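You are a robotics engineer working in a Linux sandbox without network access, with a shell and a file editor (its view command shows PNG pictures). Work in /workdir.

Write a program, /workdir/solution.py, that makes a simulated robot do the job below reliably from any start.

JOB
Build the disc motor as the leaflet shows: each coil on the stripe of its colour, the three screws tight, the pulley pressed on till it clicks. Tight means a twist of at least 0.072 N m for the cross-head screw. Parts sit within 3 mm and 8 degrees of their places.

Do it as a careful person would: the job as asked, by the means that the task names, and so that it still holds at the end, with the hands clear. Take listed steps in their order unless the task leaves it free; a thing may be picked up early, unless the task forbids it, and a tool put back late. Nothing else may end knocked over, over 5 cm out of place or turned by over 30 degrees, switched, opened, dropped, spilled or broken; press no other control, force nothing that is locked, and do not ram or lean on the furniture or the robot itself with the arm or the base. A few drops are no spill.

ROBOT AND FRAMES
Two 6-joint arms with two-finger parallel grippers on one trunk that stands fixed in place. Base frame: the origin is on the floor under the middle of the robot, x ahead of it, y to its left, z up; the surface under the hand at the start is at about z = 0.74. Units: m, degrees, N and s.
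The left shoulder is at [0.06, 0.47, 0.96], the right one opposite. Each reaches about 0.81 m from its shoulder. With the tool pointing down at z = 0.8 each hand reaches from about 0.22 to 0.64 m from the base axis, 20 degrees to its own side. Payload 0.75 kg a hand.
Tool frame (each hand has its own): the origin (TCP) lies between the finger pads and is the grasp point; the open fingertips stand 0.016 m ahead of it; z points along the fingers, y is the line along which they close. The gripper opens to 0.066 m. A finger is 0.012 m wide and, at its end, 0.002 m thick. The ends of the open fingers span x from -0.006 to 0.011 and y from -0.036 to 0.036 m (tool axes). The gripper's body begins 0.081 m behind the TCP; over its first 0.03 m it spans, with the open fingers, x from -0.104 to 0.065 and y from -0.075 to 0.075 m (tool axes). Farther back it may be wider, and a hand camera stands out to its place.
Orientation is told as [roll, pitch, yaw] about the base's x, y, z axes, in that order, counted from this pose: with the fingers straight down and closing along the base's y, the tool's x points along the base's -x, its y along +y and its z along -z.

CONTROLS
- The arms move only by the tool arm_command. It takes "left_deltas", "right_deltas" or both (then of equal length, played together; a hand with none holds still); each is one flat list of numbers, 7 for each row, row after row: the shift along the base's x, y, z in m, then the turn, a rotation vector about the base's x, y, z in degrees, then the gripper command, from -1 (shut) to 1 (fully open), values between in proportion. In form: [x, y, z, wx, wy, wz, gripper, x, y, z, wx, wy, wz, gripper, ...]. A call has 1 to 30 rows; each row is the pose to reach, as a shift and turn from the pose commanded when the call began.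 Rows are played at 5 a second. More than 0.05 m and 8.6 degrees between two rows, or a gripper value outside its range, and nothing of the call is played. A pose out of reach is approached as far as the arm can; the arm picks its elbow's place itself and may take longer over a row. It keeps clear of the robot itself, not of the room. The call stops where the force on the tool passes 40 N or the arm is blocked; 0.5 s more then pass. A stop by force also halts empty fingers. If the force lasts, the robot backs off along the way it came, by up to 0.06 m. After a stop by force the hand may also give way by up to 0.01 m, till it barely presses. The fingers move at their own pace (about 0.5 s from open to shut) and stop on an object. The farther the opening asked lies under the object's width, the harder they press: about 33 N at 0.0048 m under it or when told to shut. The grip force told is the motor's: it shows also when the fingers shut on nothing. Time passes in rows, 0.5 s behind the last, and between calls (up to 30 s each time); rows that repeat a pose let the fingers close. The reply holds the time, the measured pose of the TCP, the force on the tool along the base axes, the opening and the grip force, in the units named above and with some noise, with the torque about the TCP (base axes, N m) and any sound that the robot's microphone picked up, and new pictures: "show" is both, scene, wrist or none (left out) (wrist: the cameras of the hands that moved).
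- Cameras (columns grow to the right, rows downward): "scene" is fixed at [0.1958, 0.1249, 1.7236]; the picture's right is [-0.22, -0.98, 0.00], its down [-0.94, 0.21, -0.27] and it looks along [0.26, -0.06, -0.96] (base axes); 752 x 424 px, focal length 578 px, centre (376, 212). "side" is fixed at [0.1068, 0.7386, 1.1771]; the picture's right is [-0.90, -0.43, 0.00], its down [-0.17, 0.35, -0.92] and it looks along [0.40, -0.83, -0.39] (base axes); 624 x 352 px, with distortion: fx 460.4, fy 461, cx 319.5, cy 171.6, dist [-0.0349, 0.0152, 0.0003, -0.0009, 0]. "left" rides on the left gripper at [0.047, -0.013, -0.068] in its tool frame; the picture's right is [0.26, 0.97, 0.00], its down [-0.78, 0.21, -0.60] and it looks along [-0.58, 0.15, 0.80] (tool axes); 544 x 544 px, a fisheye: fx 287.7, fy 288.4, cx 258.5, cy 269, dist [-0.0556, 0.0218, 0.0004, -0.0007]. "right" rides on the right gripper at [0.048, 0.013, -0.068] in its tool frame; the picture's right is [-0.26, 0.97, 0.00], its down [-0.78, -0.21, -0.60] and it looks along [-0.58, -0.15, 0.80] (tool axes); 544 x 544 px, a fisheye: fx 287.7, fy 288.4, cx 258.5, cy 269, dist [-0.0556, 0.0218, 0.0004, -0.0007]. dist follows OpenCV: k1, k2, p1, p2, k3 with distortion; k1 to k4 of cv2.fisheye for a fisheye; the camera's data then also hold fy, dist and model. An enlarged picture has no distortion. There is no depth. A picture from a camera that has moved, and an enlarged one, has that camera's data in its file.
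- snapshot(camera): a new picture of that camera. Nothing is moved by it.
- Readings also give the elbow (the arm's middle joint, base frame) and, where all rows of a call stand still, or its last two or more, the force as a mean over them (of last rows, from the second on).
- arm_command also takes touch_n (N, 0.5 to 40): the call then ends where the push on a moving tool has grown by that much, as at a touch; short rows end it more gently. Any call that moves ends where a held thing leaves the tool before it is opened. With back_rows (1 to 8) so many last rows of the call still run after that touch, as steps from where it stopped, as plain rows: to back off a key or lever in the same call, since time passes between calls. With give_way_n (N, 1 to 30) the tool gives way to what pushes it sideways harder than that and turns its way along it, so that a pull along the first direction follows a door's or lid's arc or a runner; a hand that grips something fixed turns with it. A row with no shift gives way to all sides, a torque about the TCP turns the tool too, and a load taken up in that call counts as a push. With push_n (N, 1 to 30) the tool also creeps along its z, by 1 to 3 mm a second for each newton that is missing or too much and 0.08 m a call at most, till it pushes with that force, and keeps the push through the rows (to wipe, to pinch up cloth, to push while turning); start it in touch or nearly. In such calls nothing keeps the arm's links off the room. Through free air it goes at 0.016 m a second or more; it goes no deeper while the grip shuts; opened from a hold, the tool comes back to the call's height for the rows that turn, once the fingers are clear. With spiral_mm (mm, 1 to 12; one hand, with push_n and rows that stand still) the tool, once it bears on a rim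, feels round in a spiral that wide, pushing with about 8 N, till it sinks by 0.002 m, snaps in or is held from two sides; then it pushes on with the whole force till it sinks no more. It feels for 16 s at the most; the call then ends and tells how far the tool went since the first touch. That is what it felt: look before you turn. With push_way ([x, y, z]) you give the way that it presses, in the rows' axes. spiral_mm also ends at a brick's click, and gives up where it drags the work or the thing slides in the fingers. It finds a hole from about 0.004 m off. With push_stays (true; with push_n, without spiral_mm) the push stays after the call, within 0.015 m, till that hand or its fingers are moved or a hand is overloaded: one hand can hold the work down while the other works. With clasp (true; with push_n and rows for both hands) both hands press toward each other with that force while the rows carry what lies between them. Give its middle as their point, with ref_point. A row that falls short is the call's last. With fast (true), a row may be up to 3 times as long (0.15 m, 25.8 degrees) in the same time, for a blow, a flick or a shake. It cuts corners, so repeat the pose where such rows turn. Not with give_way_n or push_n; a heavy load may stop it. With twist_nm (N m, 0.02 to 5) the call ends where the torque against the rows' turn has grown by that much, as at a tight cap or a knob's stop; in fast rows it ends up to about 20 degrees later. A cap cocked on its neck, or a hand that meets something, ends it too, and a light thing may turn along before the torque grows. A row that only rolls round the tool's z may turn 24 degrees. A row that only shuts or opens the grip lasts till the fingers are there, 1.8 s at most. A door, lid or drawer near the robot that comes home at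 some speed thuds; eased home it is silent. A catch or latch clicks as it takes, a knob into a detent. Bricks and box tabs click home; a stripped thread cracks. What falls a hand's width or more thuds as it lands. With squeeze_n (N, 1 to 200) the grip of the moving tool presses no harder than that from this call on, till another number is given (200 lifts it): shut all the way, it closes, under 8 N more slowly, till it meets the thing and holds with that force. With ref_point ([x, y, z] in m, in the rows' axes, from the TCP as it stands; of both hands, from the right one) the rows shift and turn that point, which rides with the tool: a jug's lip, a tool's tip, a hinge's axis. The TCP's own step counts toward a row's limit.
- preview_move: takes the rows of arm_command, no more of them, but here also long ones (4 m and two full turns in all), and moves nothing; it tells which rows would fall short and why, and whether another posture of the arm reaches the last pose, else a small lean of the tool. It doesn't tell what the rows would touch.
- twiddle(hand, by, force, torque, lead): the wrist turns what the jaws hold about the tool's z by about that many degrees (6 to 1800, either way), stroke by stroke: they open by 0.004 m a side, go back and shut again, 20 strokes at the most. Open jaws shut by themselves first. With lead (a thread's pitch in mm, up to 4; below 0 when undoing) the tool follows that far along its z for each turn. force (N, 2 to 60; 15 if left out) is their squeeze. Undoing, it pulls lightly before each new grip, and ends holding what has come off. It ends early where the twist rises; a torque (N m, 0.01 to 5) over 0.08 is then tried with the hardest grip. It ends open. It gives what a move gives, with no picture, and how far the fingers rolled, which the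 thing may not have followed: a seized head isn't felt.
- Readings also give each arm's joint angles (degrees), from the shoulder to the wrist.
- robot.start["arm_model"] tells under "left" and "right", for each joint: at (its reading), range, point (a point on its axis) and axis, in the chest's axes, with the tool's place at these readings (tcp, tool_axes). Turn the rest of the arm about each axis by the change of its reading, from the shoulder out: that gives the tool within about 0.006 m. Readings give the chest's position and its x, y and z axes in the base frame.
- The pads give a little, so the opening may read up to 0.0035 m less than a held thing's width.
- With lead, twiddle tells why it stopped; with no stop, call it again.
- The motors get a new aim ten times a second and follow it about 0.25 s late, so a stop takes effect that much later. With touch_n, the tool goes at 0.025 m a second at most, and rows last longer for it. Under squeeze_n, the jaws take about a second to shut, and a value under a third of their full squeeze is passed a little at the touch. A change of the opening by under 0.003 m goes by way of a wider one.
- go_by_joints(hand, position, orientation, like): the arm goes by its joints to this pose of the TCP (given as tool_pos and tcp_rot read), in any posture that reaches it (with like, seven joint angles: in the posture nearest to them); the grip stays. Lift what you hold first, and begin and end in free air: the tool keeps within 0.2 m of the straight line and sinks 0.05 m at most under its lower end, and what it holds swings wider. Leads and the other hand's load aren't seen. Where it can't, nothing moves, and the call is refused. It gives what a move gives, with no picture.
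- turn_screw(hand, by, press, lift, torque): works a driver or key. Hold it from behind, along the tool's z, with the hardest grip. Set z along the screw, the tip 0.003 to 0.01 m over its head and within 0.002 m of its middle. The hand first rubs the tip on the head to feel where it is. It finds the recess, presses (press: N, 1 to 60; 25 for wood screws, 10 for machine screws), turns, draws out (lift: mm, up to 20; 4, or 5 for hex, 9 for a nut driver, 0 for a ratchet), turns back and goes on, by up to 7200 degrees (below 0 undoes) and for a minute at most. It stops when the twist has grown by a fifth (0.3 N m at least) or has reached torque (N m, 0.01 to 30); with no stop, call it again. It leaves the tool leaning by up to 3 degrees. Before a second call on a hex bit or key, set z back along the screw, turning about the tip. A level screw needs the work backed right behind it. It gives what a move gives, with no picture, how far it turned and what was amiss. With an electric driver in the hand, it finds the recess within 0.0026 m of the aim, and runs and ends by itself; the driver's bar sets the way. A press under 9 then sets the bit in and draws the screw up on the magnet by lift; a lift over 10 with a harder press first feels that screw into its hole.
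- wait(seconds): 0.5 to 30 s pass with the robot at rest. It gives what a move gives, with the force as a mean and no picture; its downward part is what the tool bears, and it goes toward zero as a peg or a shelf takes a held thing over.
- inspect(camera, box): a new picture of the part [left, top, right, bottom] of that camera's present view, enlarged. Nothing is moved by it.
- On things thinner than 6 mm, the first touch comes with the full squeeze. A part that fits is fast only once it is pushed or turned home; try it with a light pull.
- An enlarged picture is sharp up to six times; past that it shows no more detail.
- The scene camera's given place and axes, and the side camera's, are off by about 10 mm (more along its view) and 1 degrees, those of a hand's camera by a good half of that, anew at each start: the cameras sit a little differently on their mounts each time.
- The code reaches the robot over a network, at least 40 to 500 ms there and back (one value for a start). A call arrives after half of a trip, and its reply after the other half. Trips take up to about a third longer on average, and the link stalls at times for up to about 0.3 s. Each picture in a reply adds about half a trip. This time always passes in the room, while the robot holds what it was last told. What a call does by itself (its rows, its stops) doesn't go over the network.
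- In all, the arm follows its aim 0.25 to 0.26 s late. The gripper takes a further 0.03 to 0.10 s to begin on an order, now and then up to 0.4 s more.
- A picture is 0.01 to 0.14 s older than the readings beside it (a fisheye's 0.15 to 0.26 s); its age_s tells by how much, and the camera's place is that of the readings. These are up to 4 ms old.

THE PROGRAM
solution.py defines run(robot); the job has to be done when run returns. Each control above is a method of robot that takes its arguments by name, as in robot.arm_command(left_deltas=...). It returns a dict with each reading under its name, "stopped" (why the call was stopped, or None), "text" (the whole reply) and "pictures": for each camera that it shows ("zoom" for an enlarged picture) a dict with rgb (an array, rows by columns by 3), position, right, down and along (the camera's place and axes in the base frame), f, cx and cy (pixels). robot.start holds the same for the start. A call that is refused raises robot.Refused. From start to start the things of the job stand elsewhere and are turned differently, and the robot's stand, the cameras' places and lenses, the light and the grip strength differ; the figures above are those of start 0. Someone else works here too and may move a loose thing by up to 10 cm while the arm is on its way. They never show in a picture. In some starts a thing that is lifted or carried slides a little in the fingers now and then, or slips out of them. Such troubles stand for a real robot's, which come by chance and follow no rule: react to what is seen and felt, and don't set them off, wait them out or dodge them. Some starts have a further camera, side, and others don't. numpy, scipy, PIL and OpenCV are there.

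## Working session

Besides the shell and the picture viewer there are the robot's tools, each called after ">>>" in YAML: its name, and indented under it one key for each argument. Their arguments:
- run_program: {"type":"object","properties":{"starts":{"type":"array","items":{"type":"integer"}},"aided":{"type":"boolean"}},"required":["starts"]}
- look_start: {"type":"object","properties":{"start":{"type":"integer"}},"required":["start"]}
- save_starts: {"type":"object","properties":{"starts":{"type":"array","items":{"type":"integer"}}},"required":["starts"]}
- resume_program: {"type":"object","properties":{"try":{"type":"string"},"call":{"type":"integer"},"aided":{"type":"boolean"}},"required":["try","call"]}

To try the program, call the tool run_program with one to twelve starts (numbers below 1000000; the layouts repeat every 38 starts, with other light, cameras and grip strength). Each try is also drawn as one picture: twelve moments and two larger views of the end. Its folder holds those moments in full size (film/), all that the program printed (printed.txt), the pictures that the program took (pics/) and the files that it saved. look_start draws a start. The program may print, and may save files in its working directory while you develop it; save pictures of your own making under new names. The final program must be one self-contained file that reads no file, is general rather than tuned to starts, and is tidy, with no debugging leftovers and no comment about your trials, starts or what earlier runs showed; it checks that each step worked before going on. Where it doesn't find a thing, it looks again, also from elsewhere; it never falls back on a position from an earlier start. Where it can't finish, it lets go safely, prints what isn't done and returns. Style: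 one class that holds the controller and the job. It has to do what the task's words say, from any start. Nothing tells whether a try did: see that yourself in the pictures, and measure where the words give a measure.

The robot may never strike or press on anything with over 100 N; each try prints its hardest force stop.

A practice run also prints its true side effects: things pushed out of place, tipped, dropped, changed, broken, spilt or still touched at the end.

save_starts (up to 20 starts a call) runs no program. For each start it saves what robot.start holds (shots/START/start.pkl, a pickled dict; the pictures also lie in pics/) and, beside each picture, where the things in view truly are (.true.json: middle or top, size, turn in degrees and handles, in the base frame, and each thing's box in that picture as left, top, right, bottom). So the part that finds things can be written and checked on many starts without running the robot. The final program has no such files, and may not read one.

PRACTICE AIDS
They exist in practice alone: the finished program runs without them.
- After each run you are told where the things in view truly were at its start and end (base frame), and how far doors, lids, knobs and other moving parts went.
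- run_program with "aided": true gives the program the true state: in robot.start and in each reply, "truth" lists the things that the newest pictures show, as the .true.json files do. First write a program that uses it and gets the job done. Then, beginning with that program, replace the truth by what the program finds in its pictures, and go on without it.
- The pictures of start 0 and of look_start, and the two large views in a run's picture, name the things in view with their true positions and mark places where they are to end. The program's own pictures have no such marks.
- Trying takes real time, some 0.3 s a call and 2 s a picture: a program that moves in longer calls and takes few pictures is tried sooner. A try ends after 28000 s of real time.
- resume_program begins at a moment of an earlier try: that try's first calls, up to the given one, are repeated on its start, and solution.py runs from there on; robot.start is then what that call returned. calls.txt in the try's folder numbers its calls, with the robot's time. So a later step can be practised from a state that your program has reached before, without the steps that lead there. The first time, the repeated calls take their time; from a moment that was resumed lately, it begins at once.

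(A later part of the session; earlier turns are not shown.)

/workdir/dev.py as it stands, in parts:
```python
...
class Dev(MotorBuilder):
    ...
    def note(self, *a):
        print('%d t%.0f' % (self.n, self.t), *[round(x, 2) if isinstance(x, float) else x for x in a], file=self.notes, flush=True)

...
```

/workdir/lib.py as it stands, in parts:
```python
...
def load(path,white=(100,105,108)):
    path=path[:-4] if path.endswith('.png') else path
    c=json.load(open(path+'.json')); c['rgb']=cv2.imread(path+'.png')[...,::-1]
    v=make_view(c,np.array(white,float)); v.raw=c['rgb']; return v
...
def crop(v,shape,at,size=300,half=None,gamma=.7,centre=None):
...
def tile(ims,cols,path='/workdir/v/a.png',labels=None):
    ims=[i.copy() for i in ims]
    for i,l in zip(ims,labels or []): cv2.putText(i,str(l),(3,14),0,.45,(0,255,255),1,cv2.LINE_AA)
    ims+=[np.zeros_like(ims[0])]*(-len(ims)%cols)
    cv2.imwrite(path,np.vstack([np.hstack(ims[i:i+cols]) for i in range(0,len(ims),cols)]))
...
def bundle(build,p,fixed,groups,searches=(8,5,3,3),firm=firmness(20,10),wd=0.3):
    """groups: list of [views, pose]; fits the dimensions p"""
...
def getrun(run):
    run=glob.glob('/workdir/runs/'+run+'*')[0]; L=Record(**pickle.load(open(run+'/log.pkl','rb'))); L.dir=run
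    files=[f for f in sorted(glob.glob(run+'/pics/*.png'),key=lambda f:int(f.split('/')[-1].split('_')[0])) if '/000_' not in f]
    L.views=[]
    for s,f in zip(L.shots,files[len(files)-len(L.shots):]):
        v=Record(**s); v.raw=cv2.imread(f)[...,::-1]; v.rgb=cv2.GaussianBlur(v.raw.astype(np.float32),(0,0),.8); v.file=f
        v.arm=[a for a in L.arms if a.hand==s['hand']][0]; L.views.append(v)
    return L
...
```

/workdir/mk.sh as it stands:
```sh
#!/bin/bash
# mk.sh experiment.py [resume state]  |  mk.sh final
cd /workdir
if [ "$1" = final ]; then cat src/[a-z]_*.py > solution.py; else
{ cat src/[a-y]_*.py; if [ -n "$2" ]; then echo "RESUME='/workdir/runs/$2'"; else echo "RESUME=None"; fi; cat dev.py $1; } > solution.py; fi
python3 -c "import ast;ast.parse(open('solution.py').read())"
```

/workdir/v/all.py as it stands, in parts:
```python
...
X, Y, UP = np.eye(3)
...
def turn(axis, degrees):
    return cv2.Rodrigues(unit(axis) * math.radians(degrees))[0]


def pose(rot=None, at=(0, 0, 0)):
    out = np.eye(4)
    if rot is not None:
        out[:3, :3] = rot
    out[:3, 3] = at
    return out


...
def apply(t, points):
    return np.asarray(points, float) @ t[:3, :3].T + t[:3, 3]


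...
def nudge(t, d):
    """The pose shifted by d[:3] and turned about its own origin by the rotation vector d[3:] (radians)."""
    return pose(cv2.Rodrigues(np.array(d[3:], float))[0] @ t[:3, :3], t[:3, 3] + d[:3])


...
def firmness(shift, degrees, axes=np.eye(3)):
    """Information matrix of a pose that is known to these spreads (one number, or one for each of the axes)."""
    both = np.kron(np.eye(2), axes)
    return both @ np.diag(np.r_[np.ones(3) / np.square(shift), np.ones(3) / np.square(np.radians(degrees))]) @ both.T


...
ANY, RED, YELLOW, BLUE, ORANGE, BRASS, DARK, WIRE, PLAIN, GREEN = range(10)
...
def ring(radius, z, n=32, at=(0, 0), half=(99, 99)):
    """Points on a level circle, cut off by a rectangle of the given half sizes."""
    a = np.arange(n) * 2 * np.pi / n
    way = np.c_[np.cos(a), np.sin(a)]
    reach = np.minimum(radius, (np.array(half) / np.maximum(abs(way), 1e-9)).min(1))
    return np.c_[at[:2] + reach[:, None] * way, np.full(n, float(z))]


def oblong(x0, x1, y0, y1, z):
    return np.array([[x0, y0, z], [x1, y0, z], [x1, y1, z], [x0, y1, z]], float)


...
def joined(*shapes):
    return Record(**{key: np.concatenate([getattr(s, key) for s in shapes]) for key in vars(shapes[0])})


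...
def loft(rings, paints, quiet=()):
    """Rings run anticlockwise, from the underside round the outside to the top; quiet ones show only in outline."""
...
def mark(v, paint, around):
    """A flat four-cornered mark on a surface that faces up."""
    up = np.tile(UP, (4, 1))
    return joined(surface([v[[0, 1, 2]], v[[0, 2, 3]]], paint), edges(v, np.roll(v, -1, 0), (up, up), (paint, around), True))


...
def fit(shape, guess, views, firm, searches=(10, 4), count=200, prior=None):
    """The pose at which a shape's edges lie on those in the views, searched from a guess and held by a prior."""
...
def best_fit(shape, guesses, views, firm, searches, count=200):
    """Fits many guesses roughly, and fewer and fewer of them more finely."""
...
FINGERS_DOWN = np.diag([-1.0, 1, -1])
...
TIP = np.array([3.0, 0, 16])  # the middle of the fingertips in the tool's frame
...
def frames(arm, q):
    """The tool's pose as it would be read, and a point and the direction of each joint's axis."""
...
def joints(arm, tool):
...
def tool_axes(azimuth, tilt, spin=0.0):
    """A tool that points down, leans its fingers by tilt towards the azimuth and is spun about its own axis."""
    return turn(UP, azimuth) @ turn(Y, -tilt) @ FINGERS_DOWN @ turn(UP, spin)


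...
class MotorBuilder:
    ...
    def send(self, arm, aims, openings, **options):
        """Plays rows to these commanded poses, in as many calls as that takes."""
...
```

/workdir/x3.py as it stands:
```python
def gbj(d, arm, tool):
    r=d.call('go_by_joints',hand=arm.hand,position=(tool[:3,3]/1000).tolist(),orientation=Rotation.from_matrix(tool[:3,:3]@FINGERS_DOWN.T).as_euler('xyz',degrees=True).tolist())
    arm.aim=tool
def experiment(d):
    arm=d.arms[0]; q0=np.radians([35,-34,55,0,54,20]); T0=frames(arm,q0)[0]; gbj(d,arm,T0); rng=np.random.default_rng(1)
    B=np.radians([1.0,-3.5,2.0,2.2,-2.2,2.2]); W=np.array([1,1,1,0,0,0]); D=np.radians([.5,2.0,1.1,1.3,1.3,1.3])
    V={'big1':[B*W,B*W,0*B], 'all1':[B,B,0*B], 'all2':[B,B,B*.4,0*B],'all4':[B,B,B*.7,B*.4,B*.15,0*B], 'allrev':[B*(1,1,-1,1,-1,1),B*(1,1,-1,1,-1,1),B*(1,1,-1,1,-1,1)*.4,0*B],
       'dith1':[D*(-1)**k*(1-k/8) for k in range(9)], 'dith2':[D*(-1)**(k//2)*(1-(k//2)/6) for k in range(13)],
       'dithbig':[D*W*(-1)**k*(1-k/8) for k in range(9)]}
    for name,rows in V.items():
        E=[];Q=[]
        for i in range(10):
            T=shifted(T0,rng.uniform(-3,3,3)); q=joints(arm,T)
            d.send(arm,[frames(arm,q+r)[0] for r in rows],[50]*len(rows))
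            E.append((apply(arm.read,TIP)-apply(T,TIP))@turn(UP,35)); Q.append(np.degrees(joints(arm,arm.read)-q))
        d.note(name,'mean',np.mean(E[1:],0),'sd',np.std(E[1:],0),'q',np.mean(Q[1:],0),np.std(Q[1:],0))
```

View /workdir/v/a.png

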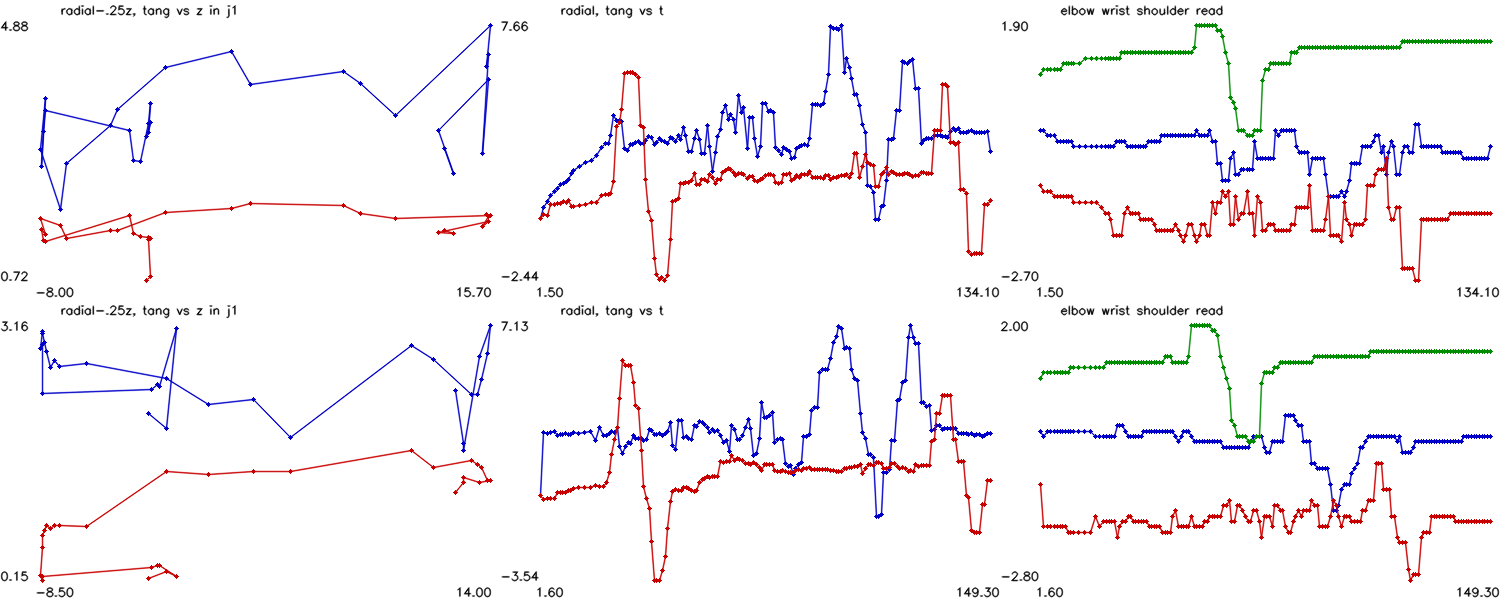

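```bash
cd /workdir && python3 - <<'E'
s=open('x3.py').read()
s=s[:s.index('def experiment')]+'''def experiment(d):
    arm=d.arms[0]; T0=pose(tool_axes(0,15),(630,-480,800)); q0=joints(arm,T0); gbj(d,arm,T0); rng=np.random.default_rng(1)
    S=np.radians([0,-1.3,-.5,0,0,0]); E=np.eye(6); cur=[q0]
    def go(q,n=1,hold=0,**k):
        qs=list(np.linspace(cur[0],q,n+1)[1:])+[q]*hold; cur[0]=q
        return d.send(arm,[frames(arm,x)[0] for x in qs],[0]*len(qs),**k)
    tip=lambda:apply(arm.read,TIP)
    J=lambda:np.array(d.reply['right_joint angles'])[[0,1,3,4,5,6]]
    go(q0+S,3,3)
    _,P,A=frames(arm,q0); r=np.cross(A[1],apply(T0,TIP)-P[1]); slope=r[0]/r[2]
    for n in (1,4,12,28):
        R=[]
        for i in range(10):
            a=tip(); go(q0+S+E[1]*np.radians(1.45)*(-1)**i,n); b=tip()-a; R.append([b[0]-slope*b[2],b[1],b[2]])
        R=np.array(R); d.note('ramp',n,'down',R[2::2].mean(0),R[2::2].std(0),'up',R[1::2].mean(0),R[1::2].std(0))
    for j,amps in ((0,(.1,.18)),(2,(.2,.35)),(4,(.15,.3))):
        for amp in amps:
            o=[]
            for sg in (1,-1,1,-1):
                q=joints(arm,arm.read); a=tip(); go(q+S+E[j]*np.radians(amp*sg),3,12); o.append((tip()-a).round(1))
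            d.note('creep',j,amp,*o)
    for tilt in (0,22):
        T=pose(tool_axes(0,tilt),(615,-480,775)); q=joints(arm,T); go(q+S,8,2)
        for k in range(16):
            go(q+S+E[1]*np.radians(1.2+.5*k),3); 
            if k%2: d.note('press',tilt,tip(),np.degrees(cur[0]-joints(arm,arm.read)),np.array(d.reply['right_wrist_force']),np.array(d.reply['right_wrist_torque']))
        qq=cur[0]
        for j,amp in ((4,2),(4,-2),(2,1.5),(2,-1.5),(0,1),(0,-1)):
            go(qq+E[j]*np.radians(amp),4); d.note(' side',j,amp,tip(),np.degrees(cur[0]-joints(arm,arm.read)),np.array(d.reply['right_wrist_force']),np.array(d.reply['right_wrist_torque']))
        go(q0+S,5)
'''
open('x3.py','w').write(s)
E
./mk.sh x3.py
```

```text
(no output)
```

>>> run_program:
  starts: [0]

```text
start 0: the program ran to its end; ended at 266 s after 114 calls; force stops 17, the hardest at 53 N; side effects: none; picture: runs/015_start0/film.png
truly, at the start (base frame, m): red coil middle [0.55, 0.313, 0.749], turned 163.0 degrees; yellow coil middle [0.492, 0.144, 0.758], turned -88.0 degrees; blue coil middle [0.392, -0.222, 0.758], turned -176.0 degrees; red coil middle [0.6, 0.035, 0.755], turned -7.0 degrees; yellow coil middle [0.599, -0.107, 0.755], turned 131.0 degrees; blue coil middle [0.311, 0.073, 0.758], turned 60.0 degrees; ball bearing middle [0.415, 0.045, 0.761], turned -90.0 degrees; ball bearing middle [0.355, 0.045, 0.761], turned -90.0 degrees; black magnet rotor middle [0.376, 0.202, 0.791], turned 127.0 degrees; brass spacer sleeve middle [0.506, 0.229, 0.749], turned -176.0 degrees; three-armed end plate middle [0.521, -0.26, 0.768], turned -90.0 degrees; cross-head screw middle [0.416, -0.325, 0.759], turned 27.0 degrees; cross-head screw middle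 [0.32, -0.211, 0.759], turned 21.0 degrees; cross-head screw middle [0.292, -0.244, 0.75], turned 2.0 degrees; orange pulley middle [0.507, 0.046, 0.757], turned -35.0 degrees; motor kit board middle [0.45, -0.07, 0.766], turned -90.0 degrees
truly, at the end (base frame, m): red coil middle [0.55, 0.313, 0.749], turned 163.0 degrees; yellow coil middle [0.492, 0.144, 0.758], turned -88.0 degrees; blue coil middle [0.392, -0.222, 0.758], turned -176.0 degrees; red coil middle [0.6, 0.035, 0.755], turned -7.0 degrees; yellow coil middle [0.599, -0.107, 0.755], turned 131.0 degrees; blue coil middle [0.311, 0.073, 0.758], turned 60.0 degrees; ball bearing middle [0.415, 0.045, 0.761], turned -90.0 degrees; ball bearing middle [0.355, 0.045, 0.761], turned -90.0 degrees; black magnet rotor middle [0.376, 0.202, 0.791], turned 127.0 degrees; brass spacer sleeve middle [0.506, 0.229, 0.749], turned -176.0 degrees; three-armed end plate middle [0.521, -0.26, 0.768], turned -90.0 degrees; cross-head screw middle [0.416, -0.325, 0.759], turned 27.0 degrees; cross-head screw middle [0.32, -0.211, 0.759], turned 21.0 degrees; cross-head screw middle [0.292, -0.244, 0.75], turned 2.0 degrees; orange pulley middle [0.507, 0.046, 0.757], turned -35.0 degrees; stubby screwdriver middle [0.365, -0.308, 0.797], turned -84.0 degrees
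real 273 cpu 1
```

```bash
cd /workdir && cat runs/015_start*/notes.txt
```

```text
12 t11 ramp 1 down [ -0.26   0.38 -10.2 ] [0.54 0.49 1.7 ] up [-0.12  0.11 10.06] [0.5  0.53 1.18]
22 t25 ramp 4 down [ 0.43  0.33 -9.99] [0.71 0.17 1.63] up [-0.23 -0.51 10.56] [0.46 0.45 2.22]
32 t55 ramp 12 down [ 0.45  0.06 -9.67] [1.05 0.36 1.54] up [-0.05 -0.21 10.42] [0.52 0.45 1.84]
42 t117 ramp 28 down [  0.25  -0.53 -10.57] [0.64 0.31 2.31] up [-0.34  0.49 10.44] [0.56 0.25 1.67]
46 t132 creep 0 0.1 [-0.2  0.5  1.3] [0.  0.1 0.2] [0.  0.1 0.3] [ 0.1 -0.4  0.3]
50 t146 creep 0 0.18 [-0.1  0.2  0.2] [-0.5 -0.4 -0.2] [-0.5  0.1 -0.3] [ 0.1 -0.1  0.4]
54 t160 creep 2 0.2 [-0.9  0.  -1.3] [ 0.3 -0.1  0.5] [-1.   0.1 -0.8] [0.9 0.3 1.2]
58 t175 creep 2 0.35 [-0.3 -0.3 -1.2] [2.  0.1 3. ] [-0.1  0.  -0.2] [2.1 0.1 2.5]
62 t189 creep 4 0.15 [0.4 0.  0.8] [ 0.2 -0.   0.5] [0.2 0.3 0.4] [ 0.  -0.   0.5]
66 t203 creep 4 0.3 [-0.8  0.2  0.3] [ 0.3 -0.   0.4] [-0.2  0.5  0.2] [ 0.7 -0.1  1.2]
69 t208 press 0 [ 609.6  -480.99  750.94] [ 0.1  -0.46 -0.45  0.01  0.11 -0.1 ] [-5.9  0.   2.7] [ 0.08  0.11 -0.05]
71 t210 press 0 [ 605.4  -480.79  740.6 ] [ 0.08 -0.52 -0.5   0.03  0.12 -0.03] [-11.8   0.4   3.1] [ 0.07 -0.18 -0.04]
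73 t213 press 0 [ 605.47 -480.79  739.71] [ 0.08  0.28 -0.28  0.04  0.   -0.03] [-1.2 -0.4  9.2] [0.06 0.13 0.  ]
75 t215 press 0 [ 605.64 -481.    739.11] [ 0.1   1.08 -0.02  0.04 -0.17  0.08] [-10.7  -0.3  19.5] [-0.09 -0.16  0.07]
77 t218 press 0 [ 605.76 -481.03  738.83] [ 0.06  1.76  0.58  0.15 -0.73  0.  ] [-15.9  -0.6  26.2] [ 0.07 -0.07  0.03]
79 t220 STOP/SOUND arm_command stopped in row 3 (right hand): the force on the tool passed its limit at 40 N (the readings are from after the stop); the commanded pose is now the measured one []
79 t220 press 0 [ 606.29 -483.99  740.03] [ 0.41  2.83  0.68  0.05 -0.81  0.19] [ 5.9 -1.2  1.5] [-0.07  0.34  0.02]
81 t222 press 0 [ 606.94 -484.07  738.51] [ 0.3   3.7   0.63  0.37 -0.43 -0.04] [-9.1 -1.9 33.1] [-0.14  0.11  0.04]
83 t225 STOP/SOUND arm_command stopped in row 3 (right hand): the force on the tool passed its limit at 40 N (the readings are from after the stop); the commanded pose is now the measured one []
83 t225 press 0 [ 606.59 -484.07  739.63] [ 0.3   4.72  0.82  0.37 -0.84 -0.03] [ 6.6 -1.   4.5] [-0.08  0.09  0.06]
84 t226  side 4 2 [ 606.79 -484.27  738.63] [ 0.32  4.57  0.92  0.37  1.21 -0.02] [ 3.5 -0.1 34.1] [-0.22 -0.06  0.11]
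85 t228 STOP/SOUND arm_command stopped in row 4 (right hand): the force on the tool passed its limit at 46 N (the readings are from after the stop); the commanded pose is now the measured one []
85 t228  side 4 -2 [ 606.49 -484.02  739.63] [ 0.37  4.74  0.78  0.16 -2.82  0.11] [2.6 0.5 4.4] [-0.08  0.02  0.04]
86 t229 STOP/SOUND arm_command stopped in row 4 (right hand): the force on the tool passed its limit at 52 N (the readings are from after the stop); the commanded pose is now the measured one []
86 t229  side 2 1.5 [ 606.52 -484.05  739.52] [ 0.34  4.82  2.11  0.26 -0.62  0.14] [ 3.9 -0.5  5.4] [-0.1   0.14  0.02]
87 t230 STOP/SOUND arm_command stopped in row 4 (right hand): the force on the tool passed its limit at 46 N (the readings are from after the stop); the commanded pose is now the measured one []
87 t230  side 2 -1.5 [ 606.55 -484.05  739.59] [ 0.34  5.27 -1.78  0.25  0.31  0.14] [3.4 0.8 4.7] [-0.04 -0.03  0.03]
88 t232 STOP/SOUND arm_command stopped in row 3 (right hand): the force on the tool passed its limit at 40 N (the readings are from after the stop); the commanded pose is now the measured one []
88 t232  side 0 1 [ 606.54 -484.05  739.61] [ 1.34  4.91  0.44  0.26 -0.45  0.14] [7.1 0.1 4. ] [-0.08  0.16  0.  ]
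89 t233 STOP/SOUND arm_command stopped in row 5 (right hand): the force on the tool passed its limit at 40 N (the readings are from after the stop); the commanded pose is now the measured one []
89 t233  side 0 -1 [ 609.14 -484.26  739.61] [-0.65  4.29  1.71  0.27 -1.09  0.25] [5.2 0.2 5.6] [-0.08 -0.03  0.05]
93 t240 press 22 [ 623.16 -479.76  761.49] [-0.12  0.27  0.05  0.45  0.48 -0.51] [ 5.5 -0.2  1.6] [ 0.06  0.32 -0.04]
95 t242 press 22 [ 617.97 -479.52  752.61] [-0.09  0.48 -0.02  0.21 -0.05 -0.17] [-7.2  0.5  3.8] [-0.06  0.03  0.02]
97 t244 press 22 [ 616.66 -478.99  745.99] [-0.11  0.72  0.04  0.03  0.23 -0.03] [-1.1 -0.8  4.4] [ 0.09  0.2  -0.1 ]
99 t247 press 22 [ 616.08 -479.19  743.88] [-0.07  1.44  0.21 -0.05  0.05  0.17] [-4.4  0.5 14.4] [-0.01  0.57  0.03]
101 t249 press 22 [ 616.48 -479.41  743.68] [-0.09  2.36  0.33  0.18  0.01 -0.33] [-12.8   1.2  21.6] [ 0.08  0.07 -0.06]
103 t252 press 22 [ 616.59 -479.43  743.26] [-0.14  3.17  0.7   0.43 -0.47 -0.58] [-23.1  -0.9  31.1] [ 0.08  0.12 -0.03]
104 t253 STOP/SOUND arm_command stopped in row 3 (right hand): the force on the tool passed its limit at 40 N (the readings are from after the stop); the commanded pose is now the measured one []
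105 t254 STOP/SOUND arm_command stopped in row 3 (right hand): the force on the tool passed its limit at 40 N (the readings are from after the stop); the commanded pose is now the measured one []
105 t254 press 22 [ 616.85 -479.2   744.17] [-0.09  4.32  0.55  0.05 -0.28 -0.02] [0.3 0.2 4.3] [-0.03  0.36  0.09]
106 t256 STOP/SOUND arm_command stopped in row 4 (right hand): the force on the tool passed its limit at 40 N (the readings are from after the stop); the commanded pose is now the measured one []
107 t257 STOP/SOUND arm_command stopped in row 4 (right hand): the force on the tool passed its limit at 42 N (the readings are from after the stop); the commanded pose is now the measured one []
107 t257 press 22 [ 617.95 -479.04  744.37] [-0.15  5.18  0.9   0.28 -0.47 -0.01] [0.8 0.4 4.7] [-0.05  0.35  0.07]
108 t258 STOP/SOUND arm_command stopped in row 4 (right hand): the force on the tool passed its limit at 40 N (the readings are from after the stop); the commanded pose is now the measured one []
108 t258  side 4 2 [ 618.08 -479.01  744.28] [-0.11  5.19  0.83  0.05  1.69  0.23] [1.9 0.7 6.3] [-0.05  0.27  0.08]
109 t259 STOP/SOUND arm_command stopped in row 4 (right hand): the force on the tool passed its limit at 40 N (the readings are from after the stop); the commanded pose is now the measured one []
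109 t259  side 4 -2 [ 618.18 -479.01  744.38] [-0.13  5.18  0.86  0.13 -2.34  0.06] [1.1 0.  5.3] [-0.07  0.36  0.07]
110 t261 STOP/SOUND arm_command stopped in row 3 (right hand): the force on the tool passed its limit at 53 N (the readings are from after the stop); the commanded pose is now the measured one []
110 t261  side 2 1.5 [ 618.43 -479.08  744.49] [-0.06  5.23  2.22 -0.21 -0.06  0.51] [-1.4 -0.3  5.4] [-0.03  0.21  0.02]
111 t262 STOP/SOUND arm_command stopped in row 4 (right hand): the force on the tool passed its limit at 41 N (the readings are from after the stop); the commanded pose is now the measured one []
111 t262  side 2 -1.5 [ 618.48 -479.01  744.28] [-0.13  5.13 -0.55  0.13 -0.38  0.06] [4.1 0.4 5.3] [-0.05  0.56  0.05]
112 t263 STOP/SOUND arm_command stopped in row 4 (right hand): the force on the tool passed its limit at 44 N (the readings are from after the stop); the commanded pose is now the measured one []
112 t263  side 0 1 [ 618.58 -479.08  744.18] [ 0.94  5.1   0.99 -0.18 -0.39  0.48] [ 2.9 -0.3  5. ] [-0.05  0.39  0.05]
113 t264 STOP/SOUND arm_command stopped in row 4 (right hand): the force on the tool passed its limit at 46 N (the readings are from after the stop); the commanded pose is now the measured one []
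113 t264  side 0 -1 [ 618.71 -479.03  744.08] [-1.12  5.11  0.92  0.11 -0.22  0.36] [-1.  -1.   5.2] [-0.06  0.13  0.04]
```

```bash
cd /workdir && cat > /tmp/t.py <<'E'
exec(open('/workdir/lib.py').read())
L=getrun('012_start0'); V={v.n:v for v in L.views}
T=pickle.load(open('runs/011_start0/state_34.pkl','rb'))['things']
def coil(p,paint=BLUE):
    def flange(z,d=0): return ring(p['R']-d, z, 36, half=(p['a']-d, p['b']-d))
    h,t,w,s=p['h'],p['t'],p['w'],p['s']
    rings = [ring(9, h, 36, half=(s, s))@np.eye(3), ring(9, -h, 36, half=(s, s)), flange(-h), flange(t-h), ring(w, t-h, 36), ring(w, h-t, 36), flange(h-t), flange(h), ring(9, h, 36, half=(s, s))]
    return joined(loft(rings, [paint] * 4 + [WIRE] + [paint] * 3, (0,)), mark(oblong(-p['sx'], p['sx'], -p['sy'], p['sy'], h+p['sz']), ANY, paint))
p=dict(R=13.94,a=13,b=11.9,h=9.2,t=1.2,w=10.2,s=4,sx=11.75,sy=5.2,sz=.3)
G=[]
for n,g in ((62,T[5].at),(96,T[2].at),(126,L.things[2].at),(72,None),(104,None)):
    v=V[n]
    if g is None: gs=[v.tool@pose(turn(Y,t)@FINGERS_DOWN@turn(UP,y),(3,0,16)) for t in (-20,-5,5,20) for y in (0,50,130)]
    else: gs=[g]
    f=best_fit(coil(p),gs,[v],firmness(4,6),(24,12,6,3),400); print(n,f.score,v.rgb.shape,v.focal); G.append([[v],f.at])
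tile([crop(g[0][0],coil(p),g[1],540,half=None if i<3 else 270) for i,g in enumerate(G)],3)
E
python3 /tmp/t.py
```

```text
62 0.5039884054919035 (544, 544, 3) [782.1 782.1]
96 0.6837523180981901 (544, 544, 3) [844.3 844.3]
126 0.5296270993388961 (544, 544, 3) [815.4 815.4]
72 0.47233005420638663 (544, 544, 3) [911.6 911.6]
104 0.5229452246084557 (544, 544, 3) [940.3 940.3]
```

View /workdir/v/a.png

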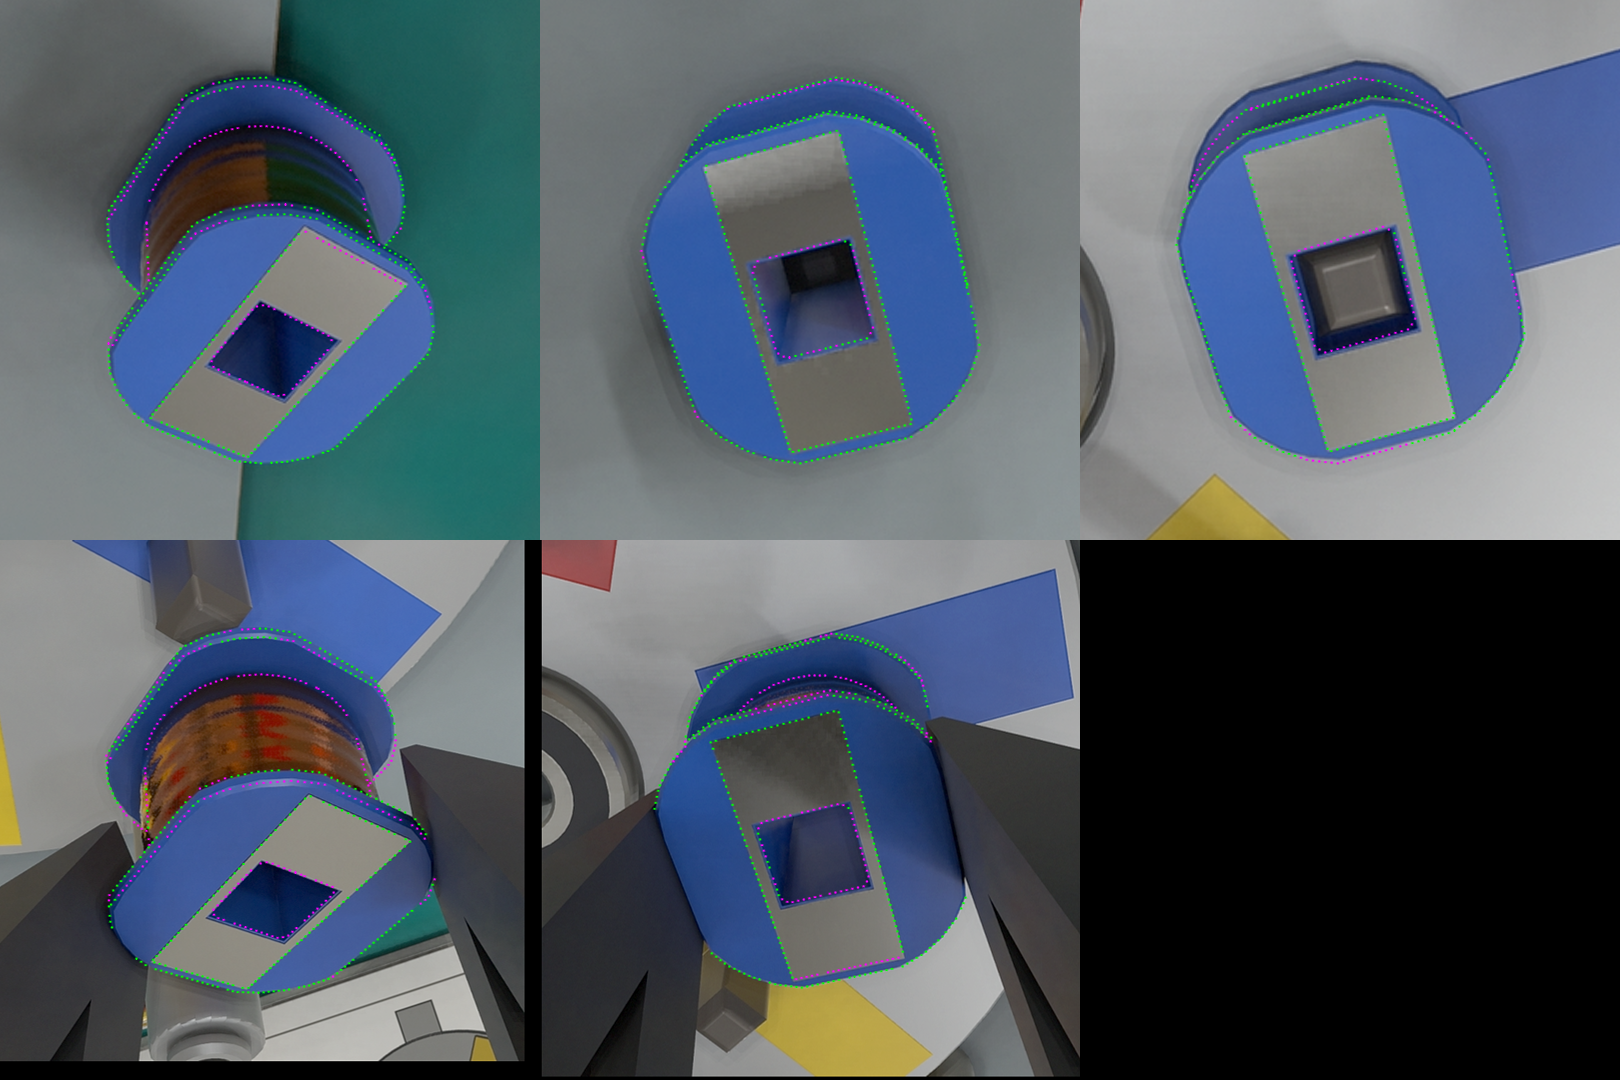

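```bash
cd /workdir && cat > /tmp/t.py <<'E'
exec(open('/workdir/lib.py').read())
L=getrun('012_start0'); V={v.n:v for v in L.views}
T=pickle.load(open('runs/011_start0/state_34.pkl','rb'))['things']
def coil(p,paint=BLUE):
    def flange(z,d=0): return ring(p['R']-d, z, 36, half=(p['a']-d, p['b']-d))
    h,t,w,s,v=p['h'],p['t'],p['w'],p['s'],p['v']
    rings = [ring(9, h+p['sz'], 8, half=(s, s)), ring(9, -h, 8, half=(s, s))]
    body=loft([flange(-h,6),flange(-h,v), flange(v-h), flange(t-h), ring(8, t-h, 36),ring(8, -p['wz'], 36), ring(w, -p['wz'], 36), ring(w, h-t, 36), flange(h-t), flange(h-v),flange(h,v), ring(9, h, 36, half=(4, 4))], [paint] * 5+[WIRE] * 2 + [paint] * 4, (0,1,2,3,4,5,8,9,10,11))
    return joined(body, mark(oblong(-p['sx'], p['sx'], -p['sy'], p['sy'], h+p['sz']), ANY, paint), mark(oblong(-s,s,-s,s, h+p['sz']+.01), paint, ANY))
p=dict(R=13.94,a=13,b=11.9,h=9.2,t=1.2,w=10,s=4.3,sx=11.75,sy=5.2,sz=.3,v=.4,wz=6.8)
G=[]
for n,g in ((62,T[5].at),(96,T[2].at),(126,L.things[2].at),(72,None),(104,None)):
    v=V[n]
    if g is None: gs=[v.tool@pose(turn(Y,t)@FINGERS_DOWN@turn(UP,y),(3,0,16)) for t in (-20,-5,5,20) for y in (0,50,130)]
    else: gs=[nudge(g,np.r_[0,0,0,a,b,0]) for a in (-.05,0,.05) for b in (-.05,0,.05)]
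    f=best_fit(coil(p),gs,[v],firmness(4,6),(24,12,6,3),400); print(n,f.score); G.append([[v],f.at])
p,P=bundle(coil,p,['a','v','t'],G,(8,5,4,3),firmness(2,1),wd=3)
for g,a in zip(G,P): print(fit(coil(p),a,g[0],firmness(4,6),(3,),400).score,a[:3,2],a[2,3])
tile([crop(g[0][0],coil(p),a,540,half=None if i<3 else 270) for i,(g,a) in enumerate(zip(G,P))],3)
E
python3 /tmp/t.py
```

```text
62 0.6277516536797618
96 0.873461219358848
126 0.7186951487953736
72 0.5148798429425671
104 0.6668256644598808
R=13.94(0.01) b=11.93(0.01) h=9.28(0.02) w=10.06(0.02) s=4.13(0.01) sx=11.83(0.01) sy=5.22(0.01) sz=0.15(0.01) wz=5.83(0.04)
0.7496386669893682 [ 0.   -0.01  1.  ] 758.6169368790632
0.8289431811801381 [ 0. -0.  1.] 758.7997593895411
0.776085680765941 [-0. -0.  1.] 771.0823620953901
0.66895969866649 [-0.04 -0.01  1.  ] 805.8078412632321
0.7642937630213751 [0.02 0.02 1.  ] 796.9201219455766
```

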